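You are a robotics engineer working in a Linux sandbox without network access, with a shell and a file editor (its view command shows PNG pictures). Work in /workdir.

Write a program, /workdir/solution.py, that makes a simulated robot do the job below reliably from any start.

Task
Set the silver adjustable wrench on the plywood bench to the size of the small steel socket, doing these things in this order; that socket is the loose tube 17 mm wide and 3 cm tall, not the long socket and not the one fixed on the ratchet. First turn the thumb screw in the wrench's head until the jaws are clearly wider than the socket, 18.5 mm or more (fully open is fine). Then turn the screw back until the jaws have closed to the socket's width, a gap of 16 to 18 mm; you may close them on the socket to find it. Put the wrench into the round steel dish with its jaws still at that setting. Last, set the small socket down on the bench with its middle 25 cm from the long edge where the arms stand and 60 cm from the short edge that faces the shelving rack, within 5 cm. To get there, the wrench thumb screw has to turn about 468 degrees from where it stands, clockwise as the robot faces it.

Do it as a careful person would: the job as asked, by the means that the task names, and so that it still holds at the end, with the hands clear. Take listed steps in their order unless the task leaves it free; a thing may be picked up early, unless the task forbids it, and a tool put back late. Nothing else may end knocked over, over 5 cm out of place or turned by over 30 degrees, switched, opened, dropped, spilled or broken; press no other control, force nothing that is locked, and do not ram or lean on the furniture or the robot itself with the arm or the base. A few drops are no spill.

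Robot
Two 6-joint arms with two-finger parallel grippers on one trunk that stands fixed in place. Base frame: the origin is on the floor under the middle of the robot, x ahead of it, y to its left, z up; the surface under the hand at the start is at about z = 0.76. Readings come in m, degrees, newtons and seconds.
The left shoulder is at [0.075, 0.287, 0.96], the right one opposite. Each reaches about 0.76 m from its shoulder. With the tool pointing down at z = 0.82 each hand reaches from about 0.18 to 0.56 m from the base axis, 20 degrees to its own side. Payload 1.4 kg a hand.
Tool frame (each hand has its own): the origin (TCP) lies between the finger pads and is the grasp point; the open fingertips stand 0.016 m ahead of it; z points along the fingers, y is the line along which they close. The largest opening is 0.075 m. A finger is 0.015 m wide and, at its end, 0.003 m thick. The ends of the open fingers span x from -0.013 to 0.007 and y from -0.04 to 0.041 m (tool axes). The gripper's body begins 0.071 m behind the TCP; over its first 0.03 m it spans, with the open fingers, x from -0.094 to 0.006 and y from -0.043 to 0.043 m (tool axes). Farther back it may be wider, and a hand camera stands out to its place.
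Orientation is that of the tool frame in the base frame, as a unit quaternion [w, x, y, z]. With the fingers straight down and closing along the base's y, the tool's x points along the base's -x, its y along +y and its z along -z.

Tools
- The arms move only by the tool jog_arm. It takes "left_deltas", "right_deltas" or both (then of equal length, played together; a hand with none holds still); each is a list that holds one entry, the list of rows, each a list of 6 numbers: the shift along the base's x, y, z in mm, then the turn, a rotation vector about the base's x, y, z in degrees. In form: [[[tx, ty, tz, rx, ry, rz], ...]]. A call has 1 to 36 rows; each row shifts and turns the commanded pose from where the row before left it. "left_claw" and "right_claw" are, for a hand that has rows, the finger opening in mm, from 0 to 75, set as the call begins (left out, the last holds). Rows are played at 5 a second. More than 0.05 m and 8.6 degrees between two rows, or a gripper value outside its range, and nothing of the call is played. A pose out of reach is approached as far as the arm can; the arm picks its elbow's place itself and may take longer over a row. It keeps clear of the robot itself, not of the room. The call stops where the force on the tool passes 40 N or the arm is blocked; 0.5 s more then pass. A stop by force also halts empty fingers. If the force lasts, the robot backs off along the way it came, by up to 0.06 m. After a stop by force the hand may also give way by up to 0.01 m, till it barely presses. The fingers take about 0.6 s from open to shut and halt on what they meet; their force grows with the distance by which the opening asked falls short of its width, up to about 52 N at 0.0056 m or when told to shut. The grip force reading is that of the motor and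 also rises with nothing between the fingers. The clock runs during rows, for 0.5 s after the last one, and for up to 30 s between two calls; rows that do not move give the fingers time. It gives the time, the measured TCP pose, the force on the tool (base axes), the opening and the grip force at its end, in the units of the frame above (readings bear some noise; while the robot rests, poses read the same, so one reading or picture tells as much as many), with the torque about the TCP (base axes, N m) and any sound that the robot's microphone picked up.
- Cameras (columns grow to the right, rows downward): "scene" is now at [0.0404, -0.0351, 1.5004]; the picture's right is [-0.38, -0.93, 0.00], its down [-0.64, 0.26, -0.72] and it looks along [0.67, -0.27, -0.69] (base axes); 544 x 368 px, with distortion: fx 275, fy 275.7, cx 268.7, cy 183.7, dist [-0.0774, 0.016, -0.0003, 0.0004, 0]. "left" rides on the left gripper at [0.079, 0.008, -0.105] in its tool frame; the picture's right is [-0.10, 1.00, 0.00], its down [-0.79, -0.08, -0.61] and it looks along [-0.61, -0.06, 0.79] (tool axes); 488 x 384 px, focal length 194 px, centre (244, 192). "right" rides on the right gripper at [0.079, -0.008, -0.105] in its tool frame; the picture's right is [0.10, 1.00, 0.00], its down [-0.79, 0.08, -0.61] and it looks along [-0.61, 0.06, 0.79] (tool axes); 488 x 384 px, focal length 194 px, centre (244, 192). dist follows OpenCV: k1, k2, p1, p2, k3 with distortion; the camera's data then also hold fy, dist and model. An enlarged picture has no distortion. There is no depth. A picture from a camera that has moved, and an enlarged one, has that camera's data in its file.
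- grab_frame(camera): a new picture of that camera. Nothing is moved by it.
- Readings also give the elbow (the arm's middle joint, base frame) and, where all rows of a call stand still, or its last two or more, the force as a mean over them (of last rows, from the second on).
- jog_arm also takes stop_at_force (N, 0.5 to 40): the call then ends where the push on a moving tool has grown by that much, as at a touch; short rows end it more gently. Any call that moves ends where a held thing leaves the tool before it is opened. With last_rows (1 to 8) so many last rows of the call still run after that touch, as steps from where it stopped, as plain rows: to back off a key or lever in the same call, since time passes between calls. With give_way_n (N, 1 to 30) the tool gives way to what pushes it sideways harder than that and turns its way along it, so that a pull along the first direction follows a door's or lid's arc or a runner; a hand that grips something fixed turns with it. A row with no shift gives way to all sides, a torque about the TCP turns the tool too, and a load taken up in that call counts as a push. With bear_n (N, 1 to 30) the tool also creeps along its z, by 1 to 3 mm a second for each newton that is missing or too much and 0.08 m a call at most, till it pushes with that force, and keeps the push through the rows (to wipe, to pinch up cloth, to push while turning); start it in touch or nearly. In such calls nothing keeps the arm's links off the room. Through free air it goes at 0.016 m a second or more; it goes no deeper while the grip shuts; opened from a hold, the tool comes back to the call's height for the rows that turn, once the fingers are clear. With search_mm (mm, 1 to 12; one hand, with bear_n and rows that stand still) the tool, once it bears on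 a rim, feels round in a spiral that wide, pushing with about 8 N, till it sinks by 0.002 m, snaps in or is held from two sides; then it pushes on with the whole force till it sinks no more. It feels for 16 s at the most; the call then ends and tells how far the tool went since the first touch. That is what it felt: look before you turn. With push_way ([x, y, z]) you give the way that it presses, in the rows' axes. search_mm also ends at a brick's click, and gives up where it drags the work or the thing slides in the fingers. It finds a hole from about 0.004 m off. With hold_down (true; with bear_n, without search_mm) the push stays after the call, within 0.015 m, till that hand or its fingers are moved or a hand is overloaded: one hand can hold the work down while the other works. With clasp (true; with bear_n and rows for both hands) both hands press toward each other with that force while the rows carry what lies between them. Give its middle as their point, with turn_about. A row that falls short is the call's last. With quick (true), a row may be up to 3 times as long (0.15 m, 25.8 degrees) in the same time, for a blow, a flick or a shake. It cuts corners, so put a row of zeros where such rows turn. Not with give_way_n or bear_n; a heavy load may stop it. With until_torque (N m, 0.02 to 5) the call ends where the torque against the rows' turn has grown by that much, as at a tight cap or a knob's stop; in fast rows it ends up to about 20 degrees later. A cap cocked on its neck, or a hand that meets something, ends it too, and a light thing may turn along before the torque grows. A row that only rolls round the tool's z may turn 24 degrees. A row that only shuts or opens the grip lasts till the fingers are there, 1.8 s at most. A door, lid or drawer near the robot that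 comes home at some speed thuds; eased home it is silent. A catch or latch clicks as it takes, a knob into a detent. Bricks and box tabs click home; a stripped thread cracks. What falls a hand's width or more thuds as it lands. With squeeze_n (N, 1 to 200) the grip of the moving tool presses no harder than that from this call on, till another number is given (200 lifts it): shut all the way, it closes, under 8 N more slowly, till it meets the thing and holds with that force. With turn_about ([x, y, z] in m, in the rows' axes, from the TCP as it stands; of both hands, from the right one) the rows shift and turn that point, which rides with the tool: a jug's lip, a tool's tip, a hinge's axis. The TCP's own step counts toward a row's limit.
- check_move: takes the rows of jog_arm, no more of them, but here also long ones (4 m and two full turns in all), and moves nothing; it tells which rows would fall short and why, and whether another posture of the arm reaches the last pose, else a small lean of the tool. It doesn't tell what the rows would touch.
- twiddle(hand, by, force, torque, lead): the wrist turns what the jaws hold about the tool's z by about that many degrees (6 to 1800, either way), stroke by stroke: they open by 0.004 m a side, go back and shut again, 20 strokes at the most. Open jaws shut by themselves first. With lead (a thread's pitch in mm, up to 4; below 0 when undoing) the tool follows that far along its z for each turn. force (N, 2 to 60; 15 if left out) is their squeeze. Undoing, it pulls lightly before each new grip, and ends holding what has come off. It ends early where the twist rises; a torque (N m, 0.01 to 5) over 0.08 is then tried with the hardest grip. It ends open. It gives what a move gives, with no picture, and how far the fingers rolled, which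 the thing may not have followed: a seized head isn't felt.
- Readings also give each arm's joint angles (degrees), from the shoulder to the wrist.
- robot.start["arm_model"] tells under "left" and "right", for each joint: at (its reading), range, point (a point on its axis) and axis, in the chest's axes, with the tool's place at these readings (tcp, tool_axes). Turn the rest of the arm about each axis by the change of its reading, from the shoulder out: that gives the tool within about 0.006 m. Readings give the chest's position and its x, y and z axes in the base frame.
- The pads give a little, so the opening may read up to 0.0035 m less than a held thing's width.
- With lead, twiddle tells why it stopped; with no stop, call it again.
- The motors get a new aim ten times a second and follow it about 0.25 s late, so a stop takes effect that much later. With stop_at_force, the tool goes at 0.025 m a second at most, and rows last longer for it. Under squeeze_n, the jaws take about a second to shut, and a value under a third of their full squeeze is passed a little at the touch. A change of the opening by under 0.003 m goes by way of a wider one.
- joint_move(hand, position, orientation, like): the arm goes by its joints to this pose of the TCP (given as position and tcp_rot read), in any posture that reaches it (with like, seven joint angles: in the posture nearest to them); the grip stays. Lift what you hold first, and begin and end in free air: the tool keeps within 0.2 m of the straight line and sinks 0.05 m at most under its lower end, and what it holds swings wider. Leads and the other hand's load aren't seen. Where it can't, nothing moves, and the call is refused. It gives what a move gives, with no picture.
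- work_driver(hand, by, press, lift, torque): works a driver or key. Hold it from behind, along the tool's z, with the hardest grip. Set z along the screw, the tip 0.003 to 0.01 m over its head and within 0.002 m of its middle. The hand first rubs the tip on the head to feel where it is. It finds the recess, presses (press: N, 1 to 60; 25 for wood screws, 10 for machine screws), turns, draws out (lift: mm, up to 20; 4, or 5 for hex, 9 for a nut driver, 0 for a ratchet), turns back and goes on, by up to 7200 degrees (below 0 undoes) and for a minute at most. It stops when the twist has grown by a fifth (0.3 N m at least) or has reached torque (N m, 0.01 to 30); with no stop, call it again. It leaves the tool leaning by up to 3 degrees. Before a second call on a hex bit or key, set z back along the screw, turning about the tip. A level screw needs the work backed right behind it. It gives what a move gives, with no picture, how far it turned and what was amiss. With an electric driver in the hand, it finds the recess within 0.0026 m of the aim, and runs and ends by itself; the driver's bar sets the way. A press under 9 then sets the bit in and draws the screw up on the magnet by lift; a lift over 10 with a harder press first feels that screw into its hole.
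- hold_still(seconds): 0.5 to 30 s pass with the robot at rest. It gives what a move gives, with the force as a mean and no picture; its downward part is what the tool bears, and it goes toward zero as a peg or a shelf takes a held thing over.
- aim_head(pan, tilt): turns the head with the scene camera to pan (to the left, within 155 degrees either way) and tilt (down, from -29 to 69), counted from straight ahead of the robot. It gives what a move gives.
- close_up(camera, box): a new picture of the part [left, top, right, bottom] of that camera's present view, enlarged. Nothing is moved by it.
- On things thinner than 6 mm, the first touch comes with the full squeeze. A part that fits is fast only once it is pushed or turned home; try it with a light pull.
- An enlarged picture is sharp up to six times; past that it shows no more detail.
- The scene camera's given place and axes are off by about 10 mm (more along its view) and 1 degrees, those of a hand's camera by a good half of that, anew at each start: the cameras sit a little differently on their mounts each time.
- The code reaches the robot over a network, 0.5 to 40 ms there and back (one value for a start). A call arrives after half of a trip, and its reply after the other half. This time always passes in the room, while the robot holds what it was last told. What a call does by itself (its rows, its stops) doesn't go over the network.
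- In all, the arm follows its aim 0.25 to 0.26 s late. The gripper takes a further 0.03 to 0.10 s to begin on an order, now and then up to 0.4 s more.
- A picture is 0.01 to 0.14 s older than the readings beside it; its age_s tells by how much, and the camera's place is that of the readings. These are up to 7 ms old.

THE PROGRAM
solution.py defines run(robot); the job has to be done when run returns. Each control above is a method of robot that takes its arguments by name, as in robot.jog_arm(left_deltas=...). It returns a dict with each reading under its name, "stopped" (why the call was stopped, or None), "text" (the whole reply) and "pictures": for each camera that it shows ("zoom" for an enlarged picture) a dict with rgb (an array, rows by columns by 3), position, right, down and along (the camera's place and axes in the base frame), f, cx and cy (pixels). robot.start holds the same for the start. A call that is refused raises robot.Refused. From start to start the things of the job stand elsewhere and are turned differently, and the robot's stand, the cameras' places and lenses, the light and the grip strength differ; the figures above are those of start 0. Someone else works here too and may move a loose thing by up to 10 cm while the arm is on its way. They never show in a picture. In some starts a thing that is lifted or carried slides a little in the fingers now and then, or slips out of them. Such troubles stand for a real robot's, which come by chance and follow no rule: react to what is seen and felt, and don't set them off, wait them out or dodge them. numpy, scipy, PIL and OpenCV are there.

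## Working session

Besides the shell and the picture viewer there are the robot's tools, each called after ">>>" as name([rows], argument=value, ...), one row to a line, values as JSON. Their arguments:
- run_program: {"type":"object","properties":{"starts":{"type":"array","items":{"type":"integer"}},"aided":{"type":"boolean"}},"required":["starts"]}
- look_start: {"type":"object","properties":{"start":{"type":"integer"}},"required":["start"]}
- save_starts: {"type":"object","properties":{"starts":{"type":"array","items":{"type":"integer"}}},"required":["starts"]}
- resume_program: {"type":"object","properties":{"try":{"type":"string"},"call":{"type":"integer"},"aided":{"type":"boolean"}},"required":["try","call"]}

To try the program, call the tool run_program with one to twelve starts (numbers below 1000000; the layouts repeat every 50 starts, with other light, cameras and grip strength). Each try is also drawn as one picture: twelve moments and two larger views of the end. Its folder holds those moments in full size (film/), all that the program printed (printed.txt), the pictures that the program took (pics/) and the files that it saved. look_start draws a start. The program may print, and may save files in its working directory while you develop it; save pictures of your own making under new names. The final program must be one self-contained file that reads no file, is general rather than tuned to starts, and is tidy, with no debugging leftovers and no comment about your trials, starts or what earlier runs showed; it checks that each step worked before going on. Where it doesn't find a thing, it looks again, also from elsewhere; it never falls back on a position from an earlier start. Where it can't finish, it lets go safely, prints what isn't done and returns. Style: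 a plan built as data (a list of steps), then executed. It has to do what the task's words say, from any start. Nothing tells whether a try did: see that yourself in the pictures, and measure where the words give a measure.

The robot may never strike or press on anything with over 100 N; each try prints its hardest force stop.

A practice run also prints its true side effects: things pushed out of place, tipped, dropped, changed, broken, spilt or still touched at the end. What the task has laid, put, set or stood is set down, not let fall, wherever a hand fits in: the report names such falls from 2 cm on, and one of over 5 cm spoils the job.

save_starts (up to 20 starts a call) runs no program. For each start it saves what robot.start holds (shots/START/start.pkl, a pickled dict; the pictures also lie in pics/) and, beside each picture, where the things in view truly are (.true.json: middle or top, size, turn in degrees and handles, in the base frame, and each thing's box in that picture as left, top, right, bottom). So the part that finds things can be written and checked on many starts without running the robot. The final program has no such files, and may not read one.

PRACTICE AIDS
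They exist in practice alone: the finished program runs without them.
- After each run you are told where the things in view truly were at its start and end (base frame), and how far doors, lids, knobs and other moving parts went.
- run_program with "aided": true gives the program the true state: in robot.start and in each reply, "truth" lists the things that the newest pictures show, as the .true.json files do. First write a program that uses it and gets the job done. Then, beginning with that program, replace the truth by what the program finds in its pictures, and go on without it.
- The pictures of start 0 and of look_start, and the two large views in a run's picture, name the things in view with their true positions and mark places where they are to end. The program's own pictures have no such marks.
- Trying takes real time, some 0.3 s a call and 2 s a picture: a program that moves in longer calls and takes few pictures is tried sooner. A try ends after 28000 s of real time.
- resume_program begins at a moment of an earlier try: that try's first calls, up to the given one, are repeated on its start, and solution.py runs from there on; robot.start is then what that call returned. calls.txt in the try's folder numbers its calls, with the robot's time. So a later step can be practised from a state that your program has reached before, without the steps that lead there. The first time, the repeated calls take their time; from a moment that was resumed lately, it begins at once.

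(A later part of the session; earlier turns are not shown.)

>>> run_program(starts=[918,919,921,922,924,926,927,928,929,930,931,932])

```text
start 918: the program ran to its end; ended at 308 s after 281 calls; force stops 0; side effects: none; picture: runs/038_start918/film.png
truly, at the start (base frame, m): wrench thumb screw middle [0.345, 0.009, 0.765], turned to 1657.1 degrees (shut 0.0, open 2276.0); adjustable wrench middle [0.365, 0.042, 0.765], turned -123.0 degrees; steel parts dish middle [0.394, -0.169, 0.781], turned 81.0 degrees; small 7/16 inch socket middle [0.526, -0.017, 0.774], turned -82.0 degrees; plywood bench top top [0.5, 0.01, 0.76], turned -90.0 degrees; wrench sliding jaw middle [0.344, -0.012, 0.766], slid to 0.0157 (shut 0.0, open 0.022)
truly, at the end (base frame, m): wrench thumb screw middle [0.373, -0.171, 0.785], turned to 1804.5 degrees (shut 0.0, open 2276.0); adjustable wrench middle [0.411, -0.172, 0.793], turned 177.0 degrees; steel parts dish middle [0.394, -0.169, 0.781], turned 81.0 degrees; small 7/16 inch socket middle [0.514, 0.161, 0.774], turned -23.0 degrees; plywood bench top top [0.5, 0.01, 0.76], turned -90.0 degrees; wrench sliding jaw middle [0.355, -0.181, 0.781], slid to 0.017 (shut 0.0, open 0.022)
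truly, parts that move: wrench thumb screw turns from 0 (shut) to 2276 (open) degrees: 1657.1 at the start, 1657.1 to 2126.5 on the way, 1804.5 at the end; wrench sliding jaw slides from 0 (shut) to 22 (open) mm: 15.7 at the start, 15.6 to 20.1 on the way, 17 at the end; hose connector release collar slides from 0 (shut) to 4 (open) mm: -0 at the start, -0 to -0 on the way, -0 at the end
Done.

start 919: the program ran to its end; ended at 314 s after 277 calls; force stops 0; side effects: none; picture: runs/038_start919/film.png
truly, at the start (base frame, m): wrench thumb screw middle [0.362, 0.07, 0.765], turned to 1657.1 degrees (shut 0.0, open 2276.0); adjustable wrench middle [0.375, 0.107, 0.765], turned -110.0 degrees; steel parts dish middle [0.312, -0.168, 0.781], turned 57.0 degrees; small 7/16 inch socket middle [0.255, -0.004, 0.774], turned -123.0 degrees; plywood bench top top [0.45, 0.01, 0.76], turned -90.0 degrees; wrench sliding jaw middle [0.366, 0.049, 0.766], slid to 0.0157 (shut 0.0, open 0.022)
truly, at the end (base frame, m): wrench thumb screw middle [0.297, -0.173, 0.785], turned to 1787.7 degrees (shut 0.0, open 2276.0); adjustable wrench middle [0.335, -0.171, 0.794], turned -179.0 degrees; steel parts dish middle [0.312, -0.168, 0.781], turned 57.0 degrees; small 7/16 inch socket middle [0.456, 0.174, 0.774], turned -122.0 degrees; plywood bench top top [0.45, 0.01, 0.76], turned -90.0 degrees; wrench sliding jaw middle [0.28, -0.185, 0.781], slid to 0.0169 (shut 0.0, open 0.022)
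truly, parts that move: wrench thumb screw turns from 0 (shut) to 2276 (open) degrees: 1657.1 at the start, 1657.1 to 2111.5 on the way, 1787.7 at the end; wrench sliding jaw slides from 0 (shut) to 22 (open) mm: 15.7 at the start, 15.6 to 19.9 on the way, 16.9 at the end; ratchet square drive turns from 0 (shut) to 360 (open) degrees: -0 at the start, -0 to -0 on the way, -0 at the end
Done.

start 921: the program ran to its end; ended at 333 s after 296 calls; force stops 0; side effects: none; picture: runs/038_start921/film.png
truly, at the start (base frame, m): adjustable wrench middle [0.568, 0.062, 0.765], turned -63.0 degrees; steel parts dish middle [0.385, -0.089, 0.781], turned 71.0 degrees; small 7/16 inch socket middle [0.395, 0.075, 0.774], turned -66.0 degrees; plywood bench top top [0.55, 0.06, 0.76], turned -90.0 degrees
truly, at the end (base frame, m): adjustable wrench middle [0.399, -0.107, 0.794], turned 136.0 degrees; steel parts dish middle [0.385, -0.089, 0.781], turned 71.0 degrees; small 7/16 inch socket middle [0.564, 0.218, 0.774], turned -67.0 degrees; plywood bench top top [0.55, 0.06, 0.76], turned -90.0 degrees
truly, parts that move: wrench thumb screw turns from 0 (shut) to 2276 (open) degrees: 1657.1 at the start, 1657.1 to 2134 on the way, 1809.8 at the end; wrench sliding jaw slides from 0 (shut) to 22 (open) mm: 15.7 at the start, 15.6 to 20.2 on the way, 17.1 at the end; hose connector release collar slides from 0 (shut) to 4 (open) mm: -0 at the start, -0 to -0 on the way, -0 at the end
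Done.

start 922: the program ran to its end; ended at 361 s after 328 calls; force stops 0; side effects: none; picture: runs/038_start922/film.png
truly, at the start (base frame, m): adjustable wrench middle [0.455, 0.079, 0.765], turned -45.0 degrees; steel parts dish middle [0.458, -0.186, 0.781], turned -73.0 degrees; small 7/16 inch socket middle [0.334, -0.119, 0.774], turned 74.0 degrees; plywood bench top top [0.5, 0.06, 0.76], turned -90.0 degrees
truly, at the end (base frame, m): adjustable wrench middle [0.487, -0.19, 0.795], turned 175.0 degrees; steel parts dish middle [0.458, -0.186, 0.781], turned -73.0 degrees; small 7/16 inch socket middle [0.513, 0.217, 0.774], turned 76.0 degrees; plywood bench top top [0.5, 0.06, 0.76], turned -90.0 degrees; wrench sliding jaw middle [0.431, -0.198, 0.781], slid to 0.0171 (shut 0.0, open 0.022)
truly, parts that move: wrench thumb screw turns from 0 (shut) to 2276 (open) degrees: 1657.1 at the start, 1657 to 2124.8 on the way, 1813.1 at the end; wrench sliding jaw slides from 0 (shut) to 22 (open) mm: 15.7 at the start, 15.6 to 20.1 on the way, 17.1 at the end; hose connector release collar slides from 0 (shut) to 4 (open) mm: -0 at the start, -0 to -0 on the way, -0 at the end
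Done.

start 924: the program ran to its end; ended at 327 s after 301 calls; force stops 0; side effects: none; picture: runs/038_start924/film.png
truly, at the start (base frame, m): adjustable wrench middle [0.399, 0.038, 0.765], turned -48.0 degrees; steel parts dish middle [0.559, -0.235, 0.781], turned 11.0 degrees; small 7/16 inch socket middle [0.508, -0.006, 0.774], turned 76.0 degrees; plywood bench top top [0.5, 0.01, 0.76], turned -90.0 degrees; wrench sliding jaw middle [0.447, 0.004, 0.766], slid to 0.0157 (shut 0.0, open 0.022)
truly, at the end (base frame, m): adjustable wrench middle [0.577, -0.235, 0.793], turned -174.0 degrees; steel parts dish middle [0.559, -0.235, 0.781], turned 11.0 degrees; small 7/16 inch socket middle [0.517, 0.159, 0.774], turned 106.0 degrees; plywood bench top top [0.5, 0.01, 0.76], turned -90.0 degrees
truly, parts that move: wrench sliding jaw slides from 0 (shut) to 22 (open) mm: 15.7 at the start, 15.6 to 20.4 on the way, 16.9 at the end; wrench thumb screw turns from 0 (shut) to 2276 (open) degrees: 1657.1 at the start, 1657 to 2156.2 on the way, 1787.3 at the end; hose connector release collar slides from 0 (shut) to 4 (open) mm: -0 at the start, -0 to -0 on the way, -0 at the end; red supply valve lever turns from 0 (shut) to 90 (open) degrees: 0 at the start, 0 to 0 on the way, 0 at the end; blue bleed cock turns from 0 (shut) to 90 (open) degrees: 0 at the start, 0 to 0 on the way, 0 at the end; ratchet square drive turns from 0 (shut) to 360 (open) degrees: -0 at the start, -0 to -0 on the way, -0 at the end; pipe repair clamp sprung half turns from 0 (shut) to 60 (open) degrees: 16.4 at the start, 16.4 to 16.4 on the way, 16.4 at the end
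Done.

start 926: the program ran to its end; ended at 280 s after 255 calls; force stops 0; side effects: none; picture: runs/038_start926/film.png
truly, at the start (base frame, m): wrench thumb screw middle [0.338, 0.027, 0.765], turned to 1657.1 degrees (shut 0.0, open 2276.0); adjustable wrench middle [0.375, 0.039, 0.765], turned -163.0 degrees; steel parts dish middle [0.475, -0.217, 0.781], turned 89.0 degrees; small 7/16 inch socket middle [0.482, -0.026, 0.774], turned -142.0 degrees; plywood bench top top [0.45, 0.01, 0.76], turned -90.0 degrees; wrench sliding jaw middle [0.323, 0.011, 0.766], slid to 0.0157 (shut 0.0, open 0.022)
truly, at the end (base frame, m): wrench thumb screw middle [0.455, -0.222, 0.785], turned to 1862.9 degrees (shut 0.0, open 2276.0); adjustable wrench middle [0.493, -0.224, 0.794], turned 175.0 degrees; steel parts dish middle [0.475, -0.217, 0.781], turned 89.0 degrees; small 7/16 inch socket middle [0.459, 0.163, 0.774], turned -97.0 degrees; plywood bench top top [0.45, 0.01, 0.76], turned -90.0 degrees; wrench sliding jaw middle [0.437, -0.232, 0.781], slid to 0.0176 (shut 0.0, open 0.022)
truly, parts that move: wrench thumb screw turns from 0 (shut) to 2276 (open) degrees: 1657.1 at the start, 1657 to 2164.7 on the way, 1862.9 at the end; wrench sliding jaw slides from 0 (shut) to 22 (open) mm: 15.7 at the start, 15.6 to 20.4 on the way, 17.6 at the end; hose connector release collar slides from 0 (shut) to 4 (open) mm: -0 at the start, -0 to -0 on the way, -0 at the end; red supply valve lever turns from 0 (shut) to 90 (open) degrees: 0 at the start, 0 to 0 on the way, 0 at the end
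Done.

start 927: the program ran to its end; ended at 335 s after 286 calls; force stops 0; side effects: none; picture: runs/038_start927/film.png
truly, at the start (base frame, m): adjustable wrench middle [0.468, 0.104, 0.765], turned -90.0 degrees; steel parts dish middle [0.497, -0.191, 0.781], turned 121.0 degrees; small 7/16 inch socket middle [0.293, -0.144, 0.774], turned 165.0 degrees; plywood bench top top [0.45, 0.01, 0.76], turned -90.0 degrees; wrench sliding jaw middle [0.48, 0.047, 0.766], slid to 0.0157 (shut 0.0, open 0.022)
truly, at the end (base frame, m): adjustable wrench middle [0.518, -0.193, 0.794], turned 174.0 degrees; steel parts dish middle [0.497, -0.191, 0.781], turned 121.0 degrees; small 7/16 inch socket middle [0.471, 0.177, 0.774], turned -35.0 degrees; plywood bench top top [0.45, 0.01, 0.76], turned -90.0 degrees
truly, parts that move: wrench sliding jaw slides from 0 (shut) to 22 (open) mm: 15.7 at the start, 15.6 to 20.3 on the way, 16.9 at the end; wrench thumb screw turns from 0 (shut) to 2276 (open) degrees: 1657.1 at the start, 1657 to 2150 on the way, 1786.8 at the end; hose connector release collar slides from 0 (shut) to 4 (open) mm: -0 at the start, -0 to -0 on the way, -0 at the end; red supply valve lever turns from 0 (shut) to 90 (open) degrees: 0 at the start, 0 to 0 on the way, 0 at the end; ratchet square drive turns from 0 (shut) to 360 (open) degrees: -0 at the start, -0 to -0 on the way, -0 at the end; pipe repair clamp sprung half turns from 0 (shut) to 60 (open) degrees: 16.4 at the start, 16.4 to 16.4 on the way, 16.4 at the end
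Done.

start 928: the program ran to its end; ended at 332 s after 297 calls; force stops 0; side effects: none; picture: runs/038_start928/film.png
truly, at the start (base frame, m): adjustable wrench middle [0.447, 0.033, 0.765], turned -84.0 degrees; steel parts dish middle [0.402, -0.269, 0.781], turned 133.0 degrees; small 7/16 inch socket middle [0.502, -0.001, 0.774], turned -95.0 degrees; plywood bench top top [0.5, 0.01, 0.76], turned -90.0 degrees; wrench sliding jaw middle [0.464, -0.022, 0.766], slid to 0.0157 (shut 0.0, open 0.022)
truly, at the end (base frame, m): wrench thumb screw middle [0.387, -0.271, 0.785], turned to 1805.4 degrees (shut 0.0, open 2276.0); adjustable wrench middle [0.425, -0.269, 0.794], turned -178.0 degrees; steel parts dish middle [0.402, -0.269, 0.781], turned 133.0 degrees; small 7/16 inch socket middle [0.518, 0.161, 0.774], turned -91.0 degrees; plywood bench top top [0.5, 0.01, 0.76], turned -90.0 degrees; wrench sliding jaw middle [0.37, -0.283, 0.781], slid to 0.0171 (shut 0.0, open 0.022)
truly, parts that move: wrench sliding jaw slides from 0 (shut) to 22 (open) mm: 15.7 at the start, 15.6 to 20.4 on the way, 17.1 at the end; wrench thumb screw turns from 0 (shut) to 2276 (open) degrees: 1657.1 at the start, 1656.7 to 2157.3 on the way, 1805.4 at the end; hose connector release collar slides from 0 (shut) to 4 (open) mm: -0 at the start, -0 to -0 on the way, -0 at the end; ratchet square drive turns from 0 (shut) to 360 (open) degrees: -0 at the start, -0 to -0 on the way, -0 at the end; pipe repair clamp sprung half turns from 0 (shut) to 60 (open) degrees: 16.4 at the start, 16.4 to 16.4 on the way, 16.4 at the end
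Done.

start 929: the program ran to its end; ended at 263 s after 237 calls; force stops 0; side effects: none; picture: runs/038_start929/film.png
truly, at the start (base frame, m): wrench thumb screw middle [0.376, -0.056, 0.765], turned to 1657.1 degrees (shut 0.0, open 2276.0); adjustable wrench middle [0.375, -0.017, 0.765], turned -90.0 degrees; steel parts dish middle [0.467, -0.327, 0.781], turned 74.0 degrees; small 7/16 inch socket middle [0.265, -0.116, 0.774], turned 100.0 degrees; plywood bench top top [0.45, -0.04, 0.76], turned -90.0 degrees; wrench sliding jaw middle [0.387, -0.074, 0.766], slid to 0.0157 (shut 0.0, open 0.022)
truly, at the end (base frame, m): wrench thumb screw middle [0.451, -0.33, 0.785], turned to 1810.0 degrees (shut 0.0, open 2276.0); adjustable wrench middle [0.489, -0.331, 0.794], turned 177.0 degrees; steel parts dish middle [0.467, -0.327, 0.781], turned 74.0 degrees; small 7/16 inch socket middle [0.464, 0.121, 0.774], turned 99.0 degrees; plywood bench top top [0.45, -0.04, 0.76], turned -90.0 degrees; wrench sliding jaw middle [0.434, -0.341, 0.781], slid to 0.0171 (shut 0.0, open 0.022)
truly, parts that move: wrench thumb screw turns from 0 (shut) to 2276 (open) degrees: 1657.1 at the start, 1657 to 2143.6 on the way, 1810 at the end; wrench sliding jaw slides from 0 (shut) to 22 (open) mm: 15.7 at the start, 15.6 to 20.2 on the way, 17.1 at the end; hose connector release collar slides from 0 (shut) to 4 (open) mm: -0 at the start, -0 to -0 on the way, -0 at the end; red supply valve lever turns from 0 (shut) to 90 (open) degrees: 0 at the start, 0 to 0 on the way, 0 at the end; blue bleed cock turns from 0 (shut) to 90 (open) degrees: 0 at the start, 0 to 0 on the way, 0 at the end; ratchet square drive turns from 0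 (shut) to 360 (open) degrees: -0 at the start, -0 to -0 on the way, -0 at the end
Done.

start 930: the program ran to its end; ended at 298 s after 261 calls; force stops 0; side effects: none; picture: runs/038_start930/film.png
truly, at the start (base frame, m): adjustable wrench middle [0.481, 0.166, 0.765], turned -76.0 degrees; steel parts dish middle [0.422, -0.136, 0.781], turned 163.0 degrees; small 7/16 inch socket middle [0.379, 0.07, 0.774], turned 96.0 degrees; plywood bench top top [0.5, 0.06, 0.76], turned -90.0 degrees
truly, at the end (base frame, m): adjustable wrench middle [0.446, -0.137, 0.794], turned 175.0 degrees; steel parts dish middle [0.422, -0.136, 0.781], turned 163.0 degrees; small 7/16 inch socket middle [0.506, 0.223, 0.774], turned 125.0 degrees; plywood bench top top [0.5, 0.06, 0.76], turned -90.0 degrees
truly, parts that move: wrench thumb screw turns from 0 (shut) to 2276 (open) degrees: 1657.1 at the start, 1657 to 2137.7 on the way, 1806.9 at the end; wrench sliding jaw slides from 0 (shut) to 22 (open) mm: 15.7 at the start, 15.6 to 20.2 on the way, 17.1 at the end
Done.

start 931: the program ran to its end; ended at 289 s after 243 calls; force stops 0; side effects: none; picture: runs/038_start931/film.png
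truly, at the start (base frame, m): adjustable wrench middle [0.532, -0.008, 0.765], turned -107.0 degrees; steel parts dish middle [0.553, -0.234, 0.781], turned -147.0 degrees; small 7/16 inch socket middle [0.305, -0.099, 0.774], turned -86.0 degrees; plywood bench top top [0.5, 0.01, 0.76], turned -90.0 degrees; wrench sliding jaw middle [0.527, -0.066, 0.766], slid to 0.0157 (shut 0.0, open 0.022)
truly, at the end (base frame, m): adjustable wrench middle [0.57, -0.237, 0.793], turned 179.0 degrees; steel parts dish middle [0.553, -0.234, 0.781], turned -147.0 degrees; small 7/16 inch socket middle [0.512, 0.179, 0.774], turned -54.0 degrees; plywood bench top top [0.5, 0.01, 0.76], turned -90.0 degrees
truly, parts that move: wrench sliding jaw slides from 0 (shut) to 22 (open) mm: 15.7 at the start, 15.6 to 20.1 on the way, 17.4 at the end; wrench thumb screw turns from 0 (shut) to 2276 (open) degrees: 1657.1 at the start, 1656.8 to 2124.3 on the way, 1841.2 at the end; hose connector release collar slides from 0 (shut) to 4 (open) mm: -0 at the start, -0 to -0 on the way, -0 at the end; red supply valve lever turns from 0 (shut) to 90 (open) degrees: 0 at the start, 0 to 0 on the way, 0 at the end; blue bleed cock turns from 0 (shut) to 90 (open) degrees: 0 at the start, 0 to 0 on the way, 0 at the end; pipe repair clamp sprung half turns from 0 (shut) to 60 (open) degrees: 16.4 at the start, 16.4 to 16.4 on the way, 16.4 at the end
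Done.

start 932: the program ran to its end; ended at 384 s after 335 calls; force stops 0; side effects: none; picture: runs/038_start932/film.png
truly, at the start (base frame, m): adjustable wrench middle [0.452, 0.109, 0.765], turned -126.0 degrees; steel parts dish middle [0.412, -0.124, 0.781], turned -169.0 degrees; small 7/16 inch socket middle [0.283, 0.004, 0.774], turned 3.0 degrees; plywood bench top top [0.45, 0.06, 0.76], turned -90.0 degrees; wrench sliding jaw middle [0.428, 0.056, 0.766], slid to 0.0157 (shut 0.0, open 0.022)
truly, at the end (base frame, m): wrench thumb screw middle [0.397, -0.128, 0.785], turned to 1821.2 degrees (shut 0.0, open 2276.0); adjustable wrench middle [0.435, -0.129, 0.794], turned 178.0 degrees; steel parts dish middle [0.412, -0.124, 0.781], turned -169.0 degrees; small 7/16 inch socket middle [0.469, 0.203, 0.774], turned 3.0 degrees; plywood bench top top [0.45, 0.06, 0.76], turned -90.0 degrees
truly, parts that move: wrench sliding jaw slides from 0 (shut) to 22 (open) mm: 15.7 at the start, 15.7 to 20.1 on the way, 17.2 at the end; wrench thumb screw turns from 0 (shut) to 2276 (open) degrees: 1657.1 at the start, 1657.1 to 2125.5 on the way, 1821.2 at the end; hose connector release collar slides from 0 (shut) to 4 (open) mm: -0 at the start, -0 to -0 on the way, -0 at the end; ratchet square drive turns from 0 (shut) to 360 (open) degrees: -0 at the start, -0 to -0 on the way, -0 at the end
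Setback while trying to open the jaws: the place is out of the right arm's reach
Done.
```

>>> run_program(starts=[933,934,936,937,938,939,940])

```text
start 933: the program ran to its end; ended at 313 s after 268 calls; force stops 0; side effects: none; picture: runs/039_start933/film.png
truly, at the start (base frame, m): adjustable wrench middle [0.477, 0.077, 0.765], turned -151.0 degrees; steel parts dish middle [0.575, -0.118, 0.781], turned 90.0 degrees; small 7/16 inch socket middle [0.477, -0.048, 0.774], turned 160.0 degrees; plywood bench top top [0.55, 0.01, 0.76], turned -90.0 degrees; wrench sliding jaw middle [0.433, 0.039, 0.766], slid to 0.0157 (shut 0.0, open 0.022)
truly, at the end (base frame, m): adjustable wrench middle [0.597, -0.113, 0.794], turned -162.0 degrees; steel parts dish middle [0.575, -0.118, 0.781], turned 90.0 degrees; small 7/16 inch socket middle [0.563, 0.162, 0.774], turned -171.0 degrees; plywood bench top top [0.55, 0.01, 0.76], turned -90.0 degrees
truly, parts that move: wrench sliding jaw slides from 0 (shut) to 22 (open) mm: 15.7 at the start, 15.6 to 20.2 on the way, 17.1 at the end; wrench thumb screw turns from 0 (shut) to 2276 (open) degrees: 1657.1 at the start, 1656.6 to 2135.8 on the way, 1812.4 at the end; hose connector release collar slides from 0 (shut) to 4 (open) mm: -0 at the start, -0 to -0 on the way, -0 at the end; red supply valve lever turns from 0 (shut) to 90 (open) degrees: 0 at the start, 0 to 0 on the way, 0 at the end; ratchet square drive turns from 0 (shut) to 360 (open) degrees: -0 at the start, -0 to -0 on the way, -0 at the end
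Done.

start 934: the program ran to its end; ended at 311 s after 262 calls; force stops 0; side effects: none; picture: runs/039_start934/film.png
truly, at the start (base frame, m): wrench thumb screw middle [0.307, 0.014, 0.765], turned to 1657.1 degrees (shut 0.0, open 2276.0); adjustable wrench middle [0.338, 0.038, 0.765], turned -143.0 degrees; steel parts dish middle [0.446, -0.204, 0.781], turned -47.0 degrees; small 7/16 inch socket middle [0.257, -0.076, 0.774], turned -107.0 degrees; plywood bench top top [0.45, 0.01, 0.76], turned -90.0 degrees; wrench sliding jaw middle [0.299, -0.006, 0.766], slid to 0.0157 (shut 0.0, open 0.022)
truly, at the end (base frame, m): wrench thumb screw middle [0.424, -0.205, 0.785], turned to 1817.4 degrees (shut 0.0, open 2276.0); adjustable wrench middle [0.462, -0.204, 0.793], turned 180.0 degrees; steel parts dish middle [0.446, -0.204, 0.781], turned -47.0 degrees; small 7/16 inch socket middle [0.453, 0.16, 0.774], turned -108.0 degrees; plywood bench top top [0.45, 0.01, 0.76], turned -90.0 degrees; wrench sliding jaw middle [0.407, -0.217, 0.781], slid to 0.0172 (shut 0.0, open 0.022)
truly, parts that move: wrench thumb screw turns from 0 (shut) to 2276 (open) degrees: 1657.1 at the start, 1656.9 to 2104.9 on the way, 1817.4 at the end; wrench sliding jaw slides from 0 (shut) to 22 (open) mm: 15.7 at the start, 15.6 to 19.9 on the way, 17.2 at the end; hose connector release collar slides from 0 (shut) to 4 (open) mm: -0 at the start, -0 to -0 on the way, -0 at the end; red supply valve lever turns from 0 (shut) to 90 (open) degrees: 0 at the start, 0 to 0 on the way, 0 at the end; ratchet square drive turns from 0 (shut) to 360 (open) degrees: -0 at the start, -0 to -0 on the way, -0 at the end
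Done.

start 936: the program ran to its end; ended at 377 s after 343 calls; force stops 0; side effects: none; picture: runs/039_start936/film.png
truly, at the start (base frame, m): adjustable wrench middle [0.47, 0.047, 0.765], turned -80.0 degrees; steel parts dish middle [0.49, -0.283, 0.781], turned -154.0 degrees; small 7/16 inch socket middle [0.308, -0.14, 0.774], turned 117.0 degrees; plywood bench top top [0.5, 0.01, 0.76], turned -90.0 degrees; wrench sliding jaw middle [0.491, -0.007, 0.766], slid to 0.0157 (shut 0.0, open 0.022)
truly, at the end (base frame, m): wrench thumb screw middle [0.474, -0.289, 0.785], turned to 1827.3 degrees (shut 0.0, open 2276.0); adjustable wrench middle [0.512, -0.291, 0.794], turned 176.0 degrees; steel parts dish middle [0.49, -0.283, 0.781], turned -154.0 degrees; small 7/16 inch socket middle [0.519, 0.167, 0.774], turned -123.0 degrees; plywood bench top top [0.5, 0.01, 0.76], turned -90.0 degrees; wrench sliding jaw middle [0.456, -0.3, 0.781], slid to 0.0173 (shut 0.0, open 0.022)
truly, parts that move: wrench sliding jaw slides from 0 (shut) to 22 (open) mm: 15.7 at the start, 15.6 to 20.2 on the way, 17.3 at the end; wrench thumb screw turns from 0 (shut) to 2276 (open) degrees: 1657.1 at the start, 1656.9 to 2141.8 on the way, 1827.3 at the end; red supply valve lever turns from 0 (shut) to 90 (open) degrees: 0 at the start, 0 to 0 on the way, 0 at the end; hose connector release collar slides from 0 (shut) to 4 (open) mm: -0 at the start, -0 to -0 on the way, -0 at the end; pipe repair clamp sprung half turns from 0 (shut) to 60 (open) degrees: 16.4 at the start, 16.4 to 16.4 on the way, 16.4 at the end; ratchet square drive turns from 0 (shut) to 360 (open) degrees: -0 at the start, -0 to -0 on the way, -0 at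 the end
Done.

start 937: the program ran to its end; ended at 311 s after 277 calls; force stops 0; side effects: none; picture: runs/039_start937/film.png
truly, at the start (base frame, m): adjustable wrench middle [0.48, 0.128, 0.765], turned -106.0 degrees; steel parts dish middle [0.576, -0.155, 0.781], turned -86.0 degrees; small 7/16 inch socket middle [0.559, 0.041, 0.774], turned -47.0 degrees; plywood bench top top [0.55, 0.01, 0.76], turned -90.0 degrees; wrench sliding jaw middle [0.475, 0.07, 0.766], slid to 0.0157 (shut 0.0, open 0.022)
truly, at the end (base frame, m): adjustable wrench middle [0.599, -0.151, 0.794], turned -165.0 degrees; steel parts dish middle [0.576, -0.155, 0.781], turned -86.0 degrees; small 7/16 inch socket middle [0.554, 0.158, 0.774], turned -47.0 degrees; plywood bench top top [0.55, 0.01, 0.76], turned -90.0 degrees
truly, parts that move: wrench sliding jaw slides from 0 (shut) to 22 (open) mm: 15.7 at the start, 15.6 to 19.9 on the way, 17 at the end; wrench thumb screw turns from 0 (shut) to 2276 (open) degrees: 1657.1 at the start, 1657 to 2103.6 on the way, 1795.9 at the end; hose connector release collar slides from 0 (shut) to 4 (open) mm: -0 at the start, -0 to -0 on the way, -0 at the end; red supply valve lever turns from 0 (shut) to 90 (open) degrees: 0 at the start, 0 to 0 on the way, 0 at the end
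Done.

start 938: the program ran to its end; ended at 330 s after 289 calls; force stops 0; side effects: none; picture: runs/039_start938/film.png
truly, at the start (base frame, m): adjustable wrench middle [0.376, 0.107, 0.765], turned -46.0 degrees; steel parts dish middle [0.48, -0.171, 0.781], turned -67.0 degrees; small 7/16 inch socket middle [0.278, 0.01, 0.774], turned -120.0 degrees; plywood bench top top [0.45, 0.06, 0.76], turned -90.0 degrees; wrench sliding jaw middle [0.424, 0.074, 0.766], slid to 0.0157 (shut 0.0, open 0.022)
truly, at the end (base frame, m): adjustable wrench middle [0.443, -0.198, 0.794], turned -179.0 degrees; steel parts dish middle [0.422, -0.199, 0.781], turned -70.0 degrees; small 7/16 inch socket middle [0.461, 0.208, 0.774], turned -121.0 degrees; plywood bench top top [0.45, 0.06, 0.76], turned -90.0 degrees; wrench sliding jaw middle [0.388, -0.212, 0.781], slid to 0.0171 (shut 0.0, open 0.022); spare repair clamp sprung half middle [0.325, -0.881, 0.99], turned to 16.4 degrees (shut 0.0, open 60.0)
truly, parts that move: wrench sliding jaw slides from 0 (shut) to 22 (open) mm: 15.7 at the start, 15.6 to 20.4 on the way, 17.1 at the end; wrench thumb screw turns from 0 (shut) to 2276 (open) degrees: 1657.1 at the start, 1654.8 to 2156.7 on the way, 1808.7 at the end; hose connector release collar slides from 0 (shut) to 4 (open) mm: -0 at the start, -0 to -0 on the way, -0 at the end; ratchet square drive turns from 0 (shut) to 360 (open) degrees: -0 at the start, -0 to -0 on the way, -0 at the end; spare repair clamp sprung half turns from 0 (shut) to 60 (open) degrees: 16.4 at the start, 16.4 to 16.4 on the way, 16.4 at the end
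Done.

start 939: the program ran to its end; ended at 304 s after 264 calls; force stops 0; side effects: none; picture: runs/039_start939/film.png
truly, at the start (base frame, m): adjustable wrench middle [0.47, 0.052, 0.765], turned -66.0 degrees; steel parts dish middle [0.611, -0.183, 0.781], turned 135.0 degrees; small 7/16 inch socket middle [0.42, -0.075, 0.774], turned -89.0 degrees; plywood bench top top [0.55, 0.01, 0.76], turned -90.0 degrees; wrench sliding jaw middle [0.504, 0.005, 0.766], slid to 0.0157 (shut 0.0, open 0.022)
truly, at the end (base frame, m): adjustable wrench middle [0.631, -0.185, 0.794], turned -171.0 degrees; steel parts dish middle [0.611, -0.183, 0.781], turned 135.0 degrees; small 7/16 inch socket middle [0.553, 0.178, 0.774], turned -88.0 degrees; plywood bench top top [0.55, 0.01, 0.76], turned -90.0 degrees
truly, parts that move: wrench sliding jaw slides from 0 (shut) to 22 (open) mm: 15.7 at the start, 15.6 to 19.8 on the way, 16.6 at the end; wrench thumb screw turns from 0 (shut) to 2276 (open) degrees: 1657.1 at the start, 1657 to 2101.1 on the way, 1757.9 at the end; hose connector release collar slides from 0 (shut) to 4 (open) mm: -0 at the start, -0 to -0 on the way, -0 at the end; red supply valve lever turns from 0 (shut) to 90 (open) degrees: 0 at the start, 0 to 0 on the way, 0 at the end
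Done.

start 940: the program ran to its end; ended at 309 s after 267 calls; force stops 0; side effects: none; picture: runs/039_start940/film.png
truly, at the start (base frame, m): wrench thumb screw middle [0.295, -0.02, 0.765], turned to 1657.1 degrees (shut 0.0, open 2276.0); adjustable wrench middle [0.295, 0.019, 0.765], turned -92.0 degrees; steel parts dish middle [0.511, -0.151, 0.781], turned -157.0 degrees; small 7/16 inch socket middle [0.261, -0.117, 0.774], turned -117.0 degrees; plywood bench top top [0.45, 0.01, 0.76], turned -90.0 degrees; wrench sliding jaw middle [0.305, -0.038, 0.766], slid to 0.0157 (shut 0.0, open 0.022)
truly, at the end (base frame, m): wrench thumb screw middle [0.496, -0.156, 0.785], turned to 1812.2 degrees (shut 0.0, open 2276.0); adjustable wrench middle [0.533, -0.154, 0.794], turned -179.0 degrees; steel parts dish middle [0.511, -0.151, 0.781], turned -157.0 degrees; small 7/16 inch socket middle [0.466, 0.174, 0.774], turned -131.0 degrees; plywood bench top top [0.45, 0.01, 0.76], turned -90.0 degrees
truly, parts that move: wrench thumb screw turns from 0 (shut) to 2276 (open) degrees: 1657.1 at the start, 1657.1 to 2095.2 on the way, 1812.2 at the end; wrench sliding jaw slides from 0 (shut) to 22 (open) mm: 15.7 at the start, 15.7 to 19.8 on the way, 17.1 at the end; hose connector release collar slides from 0 (shut) to 4 (open) mm: -0 at the start, -0 to -0 on the way, -0 at the end; red supply valve lever turns from 0 (shut) to 90 (open) degrees: 0 at the start, 0 to 0 on the way, 0 at the end; ratchet square drive turns from 0 (shut) to 360 (open) degrees: -0 at the start, -0 to -0 on the way, -0 at the end; pipe repair clamp sprung half turns from 0 (shut) to 60 (open) degrees: 16.4 at the start, 16.4 to 16.4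 on the way, 16.4 at the end
Done.
```

>>> run_program(starts=[941,942,943,945,946,948,949])

```text
start 941: the program ran to its end; ended at 266 s after 241 calls; force stops 0; side effects: none; picture: runs/040_start941/film.png
truly, at the start (base frame, m): adjustable wrench middle [0.41, 0.101, 0.765], turned -159.0 degrees; steel parts dish middle [0.432, -0.19, 0.781], turned -100.0 degrees; small 7/16 inch socket middle [0.444, -0.008, 0.774], turned 74.0 degrees; plywood bench top top [0.45, 0.01, 0.76], turned -90.0 degrees; wrench sliding jaw middle [0.361, 0.07, 0.766], slid to 0.0157 (shut 0.0, open 0.022)
truly, at the end (base frame, m): adjustable wrench middle [0.464, -0.185, 0.796], turned -164.0 degrees; steel parts dish middle [0.432, -0.19, 0.781], turned -100.0 degrees; small 7/16 inch socket middle [0.472, 0.171, 0.774], turned 13.0 degrees; plywood bench top top [0.45, 0.01, 0.76], turned -90.0 degrees; wrench sliding jaw middle [0.415, -0.213, 0.781], slid to 0.0172 (shut 0.0, open 0.022)
truly, parts that move: wrench sliding jaw slides from 0 (shut) to 22 (open) mm: 15.7 at the start, 15.6 to 20.4 on the way, 17.2 at the end; wrench thumb screw turns from 0 (shut) to 2276 (open) degrees: 1657.1 at the start, 1657 to 2159.8 on the way, 1823.4 at the end; hose connector release collar slides from 0 (shut) to 4 (open) mm: -0 at the start, -0 to -0 on the way, -0 at the end; ratchet square drive turns from 0 (shut) to 360 (open) degrees: -0 at the start, -0 to -0 on the way, -0 at the end; pipe repair clamp sprung half turns from 0 (shut) to 60 (open) degrees: 16.4 at the start, 16.4 to 16.4 on the way, 16.4 at the end
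Done.

start 942: the program ran to its end; ended at 298 s after 261 calls; force stops 0; side effects: none; picture: runs/040_start942/film.png
truly, at the start (base frame, m): adjustable wrench middle [0.5, -0.045, 0.765], turned -90.0 degrees; steel parts dish middle [0.395, -0.327, 0.781], turned -2.0 degrees; small 7/16 inch socket middle [0.436, 0.0, 0.774], turned -168.0 degrees; plywood bench top top [0.5, -0.04, 0.76], turned -90.0 degrees
truly, at the end (base frame, m): wrench thumb screw middle [0.378, -0.329, 0.785], turned to 1781.9 degrees (shut 0.0, open 2276.0); adjustable wrench middle [0.416, -0.329, 0.794], turned 178.0 degrees; steel parts dish middle [0.395, -0.327, 0.781], turned -2.0 degrees; small 7/16 inch socket middle [0.515, 0.117, 0.774], turned -123.0 degrees; plywood bench top top [0.5, -0.04, 0.76], turned -90.0 degrees; wrench sliding jaw middle [0.361, -0.34, 0.781], slid to 0.0168 (shut 0.0, open 0.022)
truly, parts that move: wrench thumb screw turns from 0 (shut) to 2276 (open) degrees: 1657.1 at the start, 1656.2 to 2102.7 on the way, 1781.9 at the end; wrench sliding jaw slides from 0 (shut) to 22 (open) mm: 15.7 at the start, 15.6 to 19.9 on the way, 16.8 at the end; hose connector release collar slides from 0 (shut) to 4 (open) mm: -0 at the start, -0 to -0 on the way, -0 at the end; ratchet square drive turns from 0 (shut) to 360 (open) degrees: -0 at the start, -0 to -0 on the way, -0 at the end
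Done.

start 943: the program ran to its end; ended at 346 s after 304 calls; force stops 0; side effects: none; picture: runs/040_start943/film.png
truly, at the start (base frame, m): adjustable wrench middle [0.521, 0.061, 0.765], turned -133.0 degrees; steel parts dish middle [0.353, -0.098, 0.781], turned 82.0 degrees; small 7/16 inch socket middle [0.536, -0.077, 0.774], turned -52.0 degrees; plywood bench top top [0.5, 0.01, 0.76], turned -90.0 degrees; wrench sliding jaw middle [0.491, 0.011, 0.766], slid to 0.0157 (shut 0.0, open 0.022)
truly, at the end (base frame, m): wrench thumb screw middle [0.347, -0.111, 0.785], turned to 1813.7 degrees (shut 0.0, open 2276.0); adjustable wrench middle [0.371, -0.082, 0.794], turned -132.0 degrees; steel parts dish middle [0.353, -0.098, 0.781], turned 82.0 degrees; small 7/16 inch socket middle [0.515, 0.159, 0.774], turned 8.0 degrees; plywood bench top top [0.5, 0.01, 0.76], turned -90.0 degrees; wrench sliding jaw middle [0.345, -0.131, 0.781], slid to 0.0171 (shut 0.0, open 0.022)
truly, parts that move: wrench sliding jaw slides from 0 (shut) to 22 (open) mm: 15.7 at the start, 15.6 to 20.4 on the way, 17.1 at the end; wrench thumb screw turns from 0 (shut) to 2276 (open) degrees: 1657.1 at the start, 1657.1 to 2161.5 on the way, 1813.7 at the end; hose connector release collar slides from 0 (shut) to 4 (open) mm: -0 at the start, -0 to -0 on the way, -0 at the end; red supply valve lever turns from 0 (shut) to 90 (open) degrees: 0 at the start, 0 to 0 on the way, 0 at the end
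Done.

start 945: the program ran to its end; ended at 355 s after 301 calls; force stops 0; side effects: none; picture: runs/040_start945/film.png
truly, at the start (base frame, m): wrench thumb screw middle [0.341, 0.018, 0.765], turned to 1657.1 degrees (shut 0.0, open 2276.0); adjustable wrench middle [0.357, 0.053, 0.765], turned -116.0 degrees; steel parts dish middle [0.534, -0.168, 0.781], turned 15.0 degrees; small 7/16 inch socket middle [0.335, -0.148, 0.774], turned 179.0 degrees; plywood bench top top [0.5, -0.04, 0.76], turned -90.0 degrees; wrench sliding jaw middle [0.342, -0.003, 0.766], slid to 0.0157 (shut 0.0, open 0.022)
truly, at the end (base frame, m): wrench thumb screw middle [0.522, -0.172, 0.785], turned to 1757.1 degrees (shut 0.0, open 2276.0); adjustable wrench middle [0.56, -0.173, 0.794], turned 178.0 degrees; steel parts dish middle [0.534, -0.168, 0.781], turned 15.0 degrees; small 7/16 inch socket middle [0.503, 0.119, 0.774], turned -91.0 degrees; plywood bench top top [0.5, -0.04, 0.76], turned -90.0 degrees
truly, parts that move: wrench thumb screw turns from 0 (shut) to 2276 (open) degrees: 1657.1 at the start, 1657 to 2114.8 on the way, 1757.1 at the end; wrench sliding jaw slides from 0 (shut) to 22 (open) mm: 15.7 at the start, 15.6 to 20 on the way, 16.6 at the end; hose connector release collar slides from 0 (shut) to 4 (open) mm: -0 at the start, -0 to -0 on the way, -0 at the end; red supply valve lever turns from 0 (shut) to 90 (open) degrees: 0 at the start, 0 to 0 on the way, 0 at the end; ratchet square drive turns from 0 (shut) to 360 (open) degrees: -0 at the start, -0 to -0 on the way, -0 at the end
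Done.

start 946: the program ran to its end; ended at 293 s after 250 calls; force stops 0; side effects: none; picture: runs/040_start946/film.png
truly, at the start (base frame, m): adjustable wrench middle [0.566, -0.005, 0.765], turned -74.0 degrees; steel parts dish middle [0.561, -0.219, 0.781], turned 107.0 degrees; small 7/16 inch socket middle [0.311, -0.129, 0.774], turned 68.0 degrees; plywood bench top top [0.5, 0.01, 0.76], turned -90.0 degrees
truly, at the end (base frame, m): wrench thumb screw middle [0.546, -0.227, 0.785], turned to 1816.4 degrees (shut 0.0, open 2276.0); adjustable wrench middle [0.584, -0.22, 0.794], turned -171.0 degrees; steel parts dish middle [0.561, -0.219, 0.781], turned 107.0 degrees; small 7/16 inch socket middle [0.516, 0.158, 0.774], turned 100.0 degrees; plywood bench top top [0.5, 0.01, 0.76], turned -90.0 degrees
truly, parts that move: wrench thumb screw turns from 0 (shut) to 2276 (open) degrees: 1657.1 at the start, 1657 to 2119.5 on the way, 1816.4 at the end; wrench sliding jaw slides from 0 (shut) to 22 (open) mm: 15.7 at the start, 15.6 to 20 on the way, 17.2 at the end; hose connector release collar slides from 0 (shut) to 4 (open) mm: -0 at the start, -0 to -0 on the way, -0 at the end; red supply valve lever turns from 0 (shut) to 90 (open) degrees: 0 at the start, 0 to 0 on the way, 0 at the end; blue bleed cock turns from 0 (shut) to 90 (open) degrees: 0 at the start, 0 to 0 on the way, 0 at the end; ratchet square drive turns from 0 (shut) to 360 (open) degrees: -0 at the start, -0 to -0 on the way, -0 at the end
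Done.

start 948: the program ran to its end; ended at 306 s after 264 calls; force stops 0; side effects: none; picture: runs/040_start948/film.png
truly, at the start (base frame, m): adjustable wrench middle [0.491, -0.081, 0.765], turned -74.0 degrees; steel parts dish middle [0.484, -0.274, 0.781], turned -13.0 degrees; small 7/16 inch socket middle [0.306, -0.122, 0.774], turned 14.0 degrees; plywood bench top top [0.5, -0.04, 0.76], turned -90.0 degrees; wrench sliding jaw middle [0.518, -0.132, 0.766], slid to 0.0157 (shut 0.0, open 0.022)
truly, at the end (base frame, m): wrench thumb screw middle [0.466, -0.275, 0.785], turned to 1784.7 degrees (shut 0.0, open 2276.0); adjustable wrench middle [0.504, -0.275, 0.794], turned 178.0 degrees; steel parts dish middle [0.484, -0.274, 0.781], turned -13.0 degrees; small 7/16 inch socket middle [0.52, 0.123, 0.774], turned -155.0 degrees; plywood bench top top [0.5, -0.04, 0.76], turned -90.0 degrees; wrench sliding jaw middle [0.448, -0.286, 0.781], slid to 0.0169 (shut 0.0, open 0.022)
truly, parts that move: wrench sliding jaw slides from 0 (shut) to 22 (open) mm: 15.7 at the start, 15.6 to 19.8 on the way, 16.9 at the end; wrench thumb screw turns from 0 (shut) to 2276 (open) degrees: 1657.1 at the start, 1657 to 2096.9 on the way, 1784.7 at the end; hose connector release collar slides from 0 (shut) to 4 (open) mm: -0 at the start, -0 to -0 on the way, -0 at the end; red supply valve lever turns from 0 (shut) to 90 (open) degrees: 0 at the start, 0 to 0 on the way, 0 at the end; pipe repair clamp sprung half turns from 0 (shut) to 60 (open) degrees: 16.4 at the start, 16.4 to 16.4 on the way, 16.4 at the end
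Done.

start 949: the program ran to its end; ended at 388 s after 343 calls; force stops 0; side effects: none; picture: runs/040_start949/film.png
truly, at the start (base frame, m): adjustable wrench middle [0.53, 0.09, 0.765], turned -142.0 degrees; steel parts dish middle [0.5, -0.2, 0.781], turned 106.0 degrees; small 7/16 inch socket middle [0.493, -0.071, 0.774], turned 124.0 degrees; plywood bench top top [0.6, 0.01, 0.76], turned -90.0 degrees; wrench sliding jaw middle [0.492, 0.046, 0.766], slid to 0.0157 (shut 0.0, open 0.022)
truly, at the end (base frame, m): adjustable wrench middle [0.497, -0.225, 0.794], turned 84.0 degrees; steel parts dish middle [0.5, -0.2, 0.781], turned 106.0 degrees; small 7/16 inch socket middle [0.621, 0.172, 0.774], turned -178.0 degrees; plywood bench top top [0.6, 0.01, 0.76], turned -90.0 degrees
truly, parts that move: wrench sliding jaw slides from 0 (shut) to 22 (open) mm: 15.7 at the start, 15.6 to 19.9 on the way, 16.9 at the end; wrench thumb screw turns from 0 (shut) to 2276 (open) degrees: 1657.1 at the start, 1657 to 2103.4 on the way, 1785.7 at the end; pipe repair clamp sprung half turns from 0 (shut) to 60 (open) degrees: 16.4 at the start, 16.4 to 16.4 on the way, 16.4 at the end
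Done.
```

```bash
cd /workdir; for d in runs/03[6-9]_* runs/040_*; do cmp -s solution.py $d/solution.py || echo "differs $d"; done; ls -d runs/03[6-9]_* runs/040_* | wc -l; grep -l "Done\." runs/03[6-9]_*/printed.txt runs/040_*/printed.txt | wc -l; grep -H -v "^Done\.$" runs/03[6-9]_*/printed.txt runs/040_*/printed.txt
```

```text
50
50
runs/037_start909/printed.txt:Setback while trying to open the jaws: the place is out of the left arm's reach
runs/037_start909/printed.txt:Setback while trying to open the jaws: the place is out of the left arm's reach
runs/037_start910/printed.txt:Setback while trying to set the socket down at its place: the place is out of the left arm's reach
runs/038_start932/printed.txt:Setback while trying to open the jaws: the place is out of the right arm's reach
```

View /workdir/runs/040_start949/film.png

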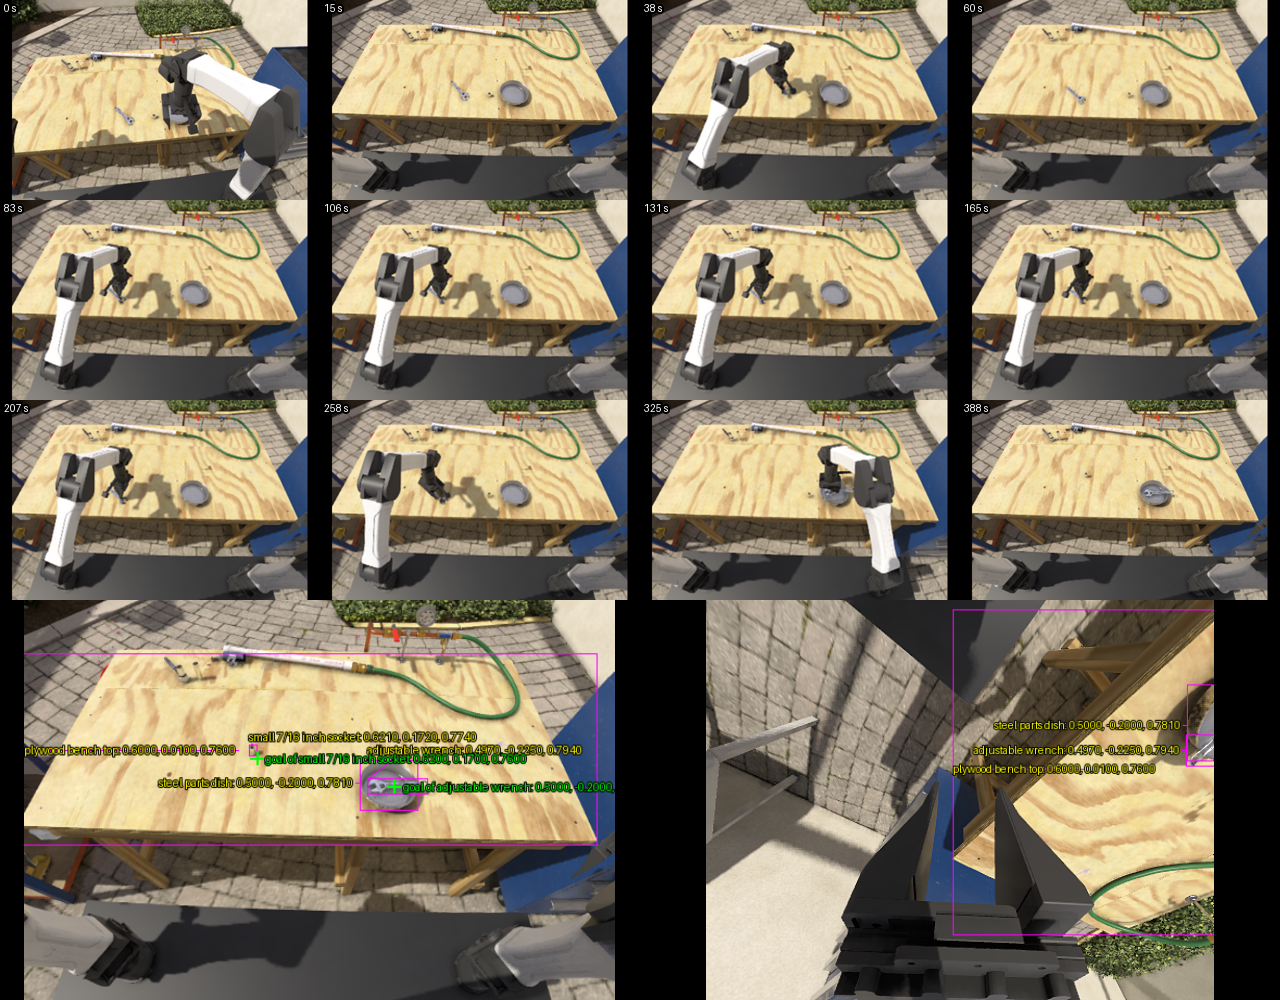

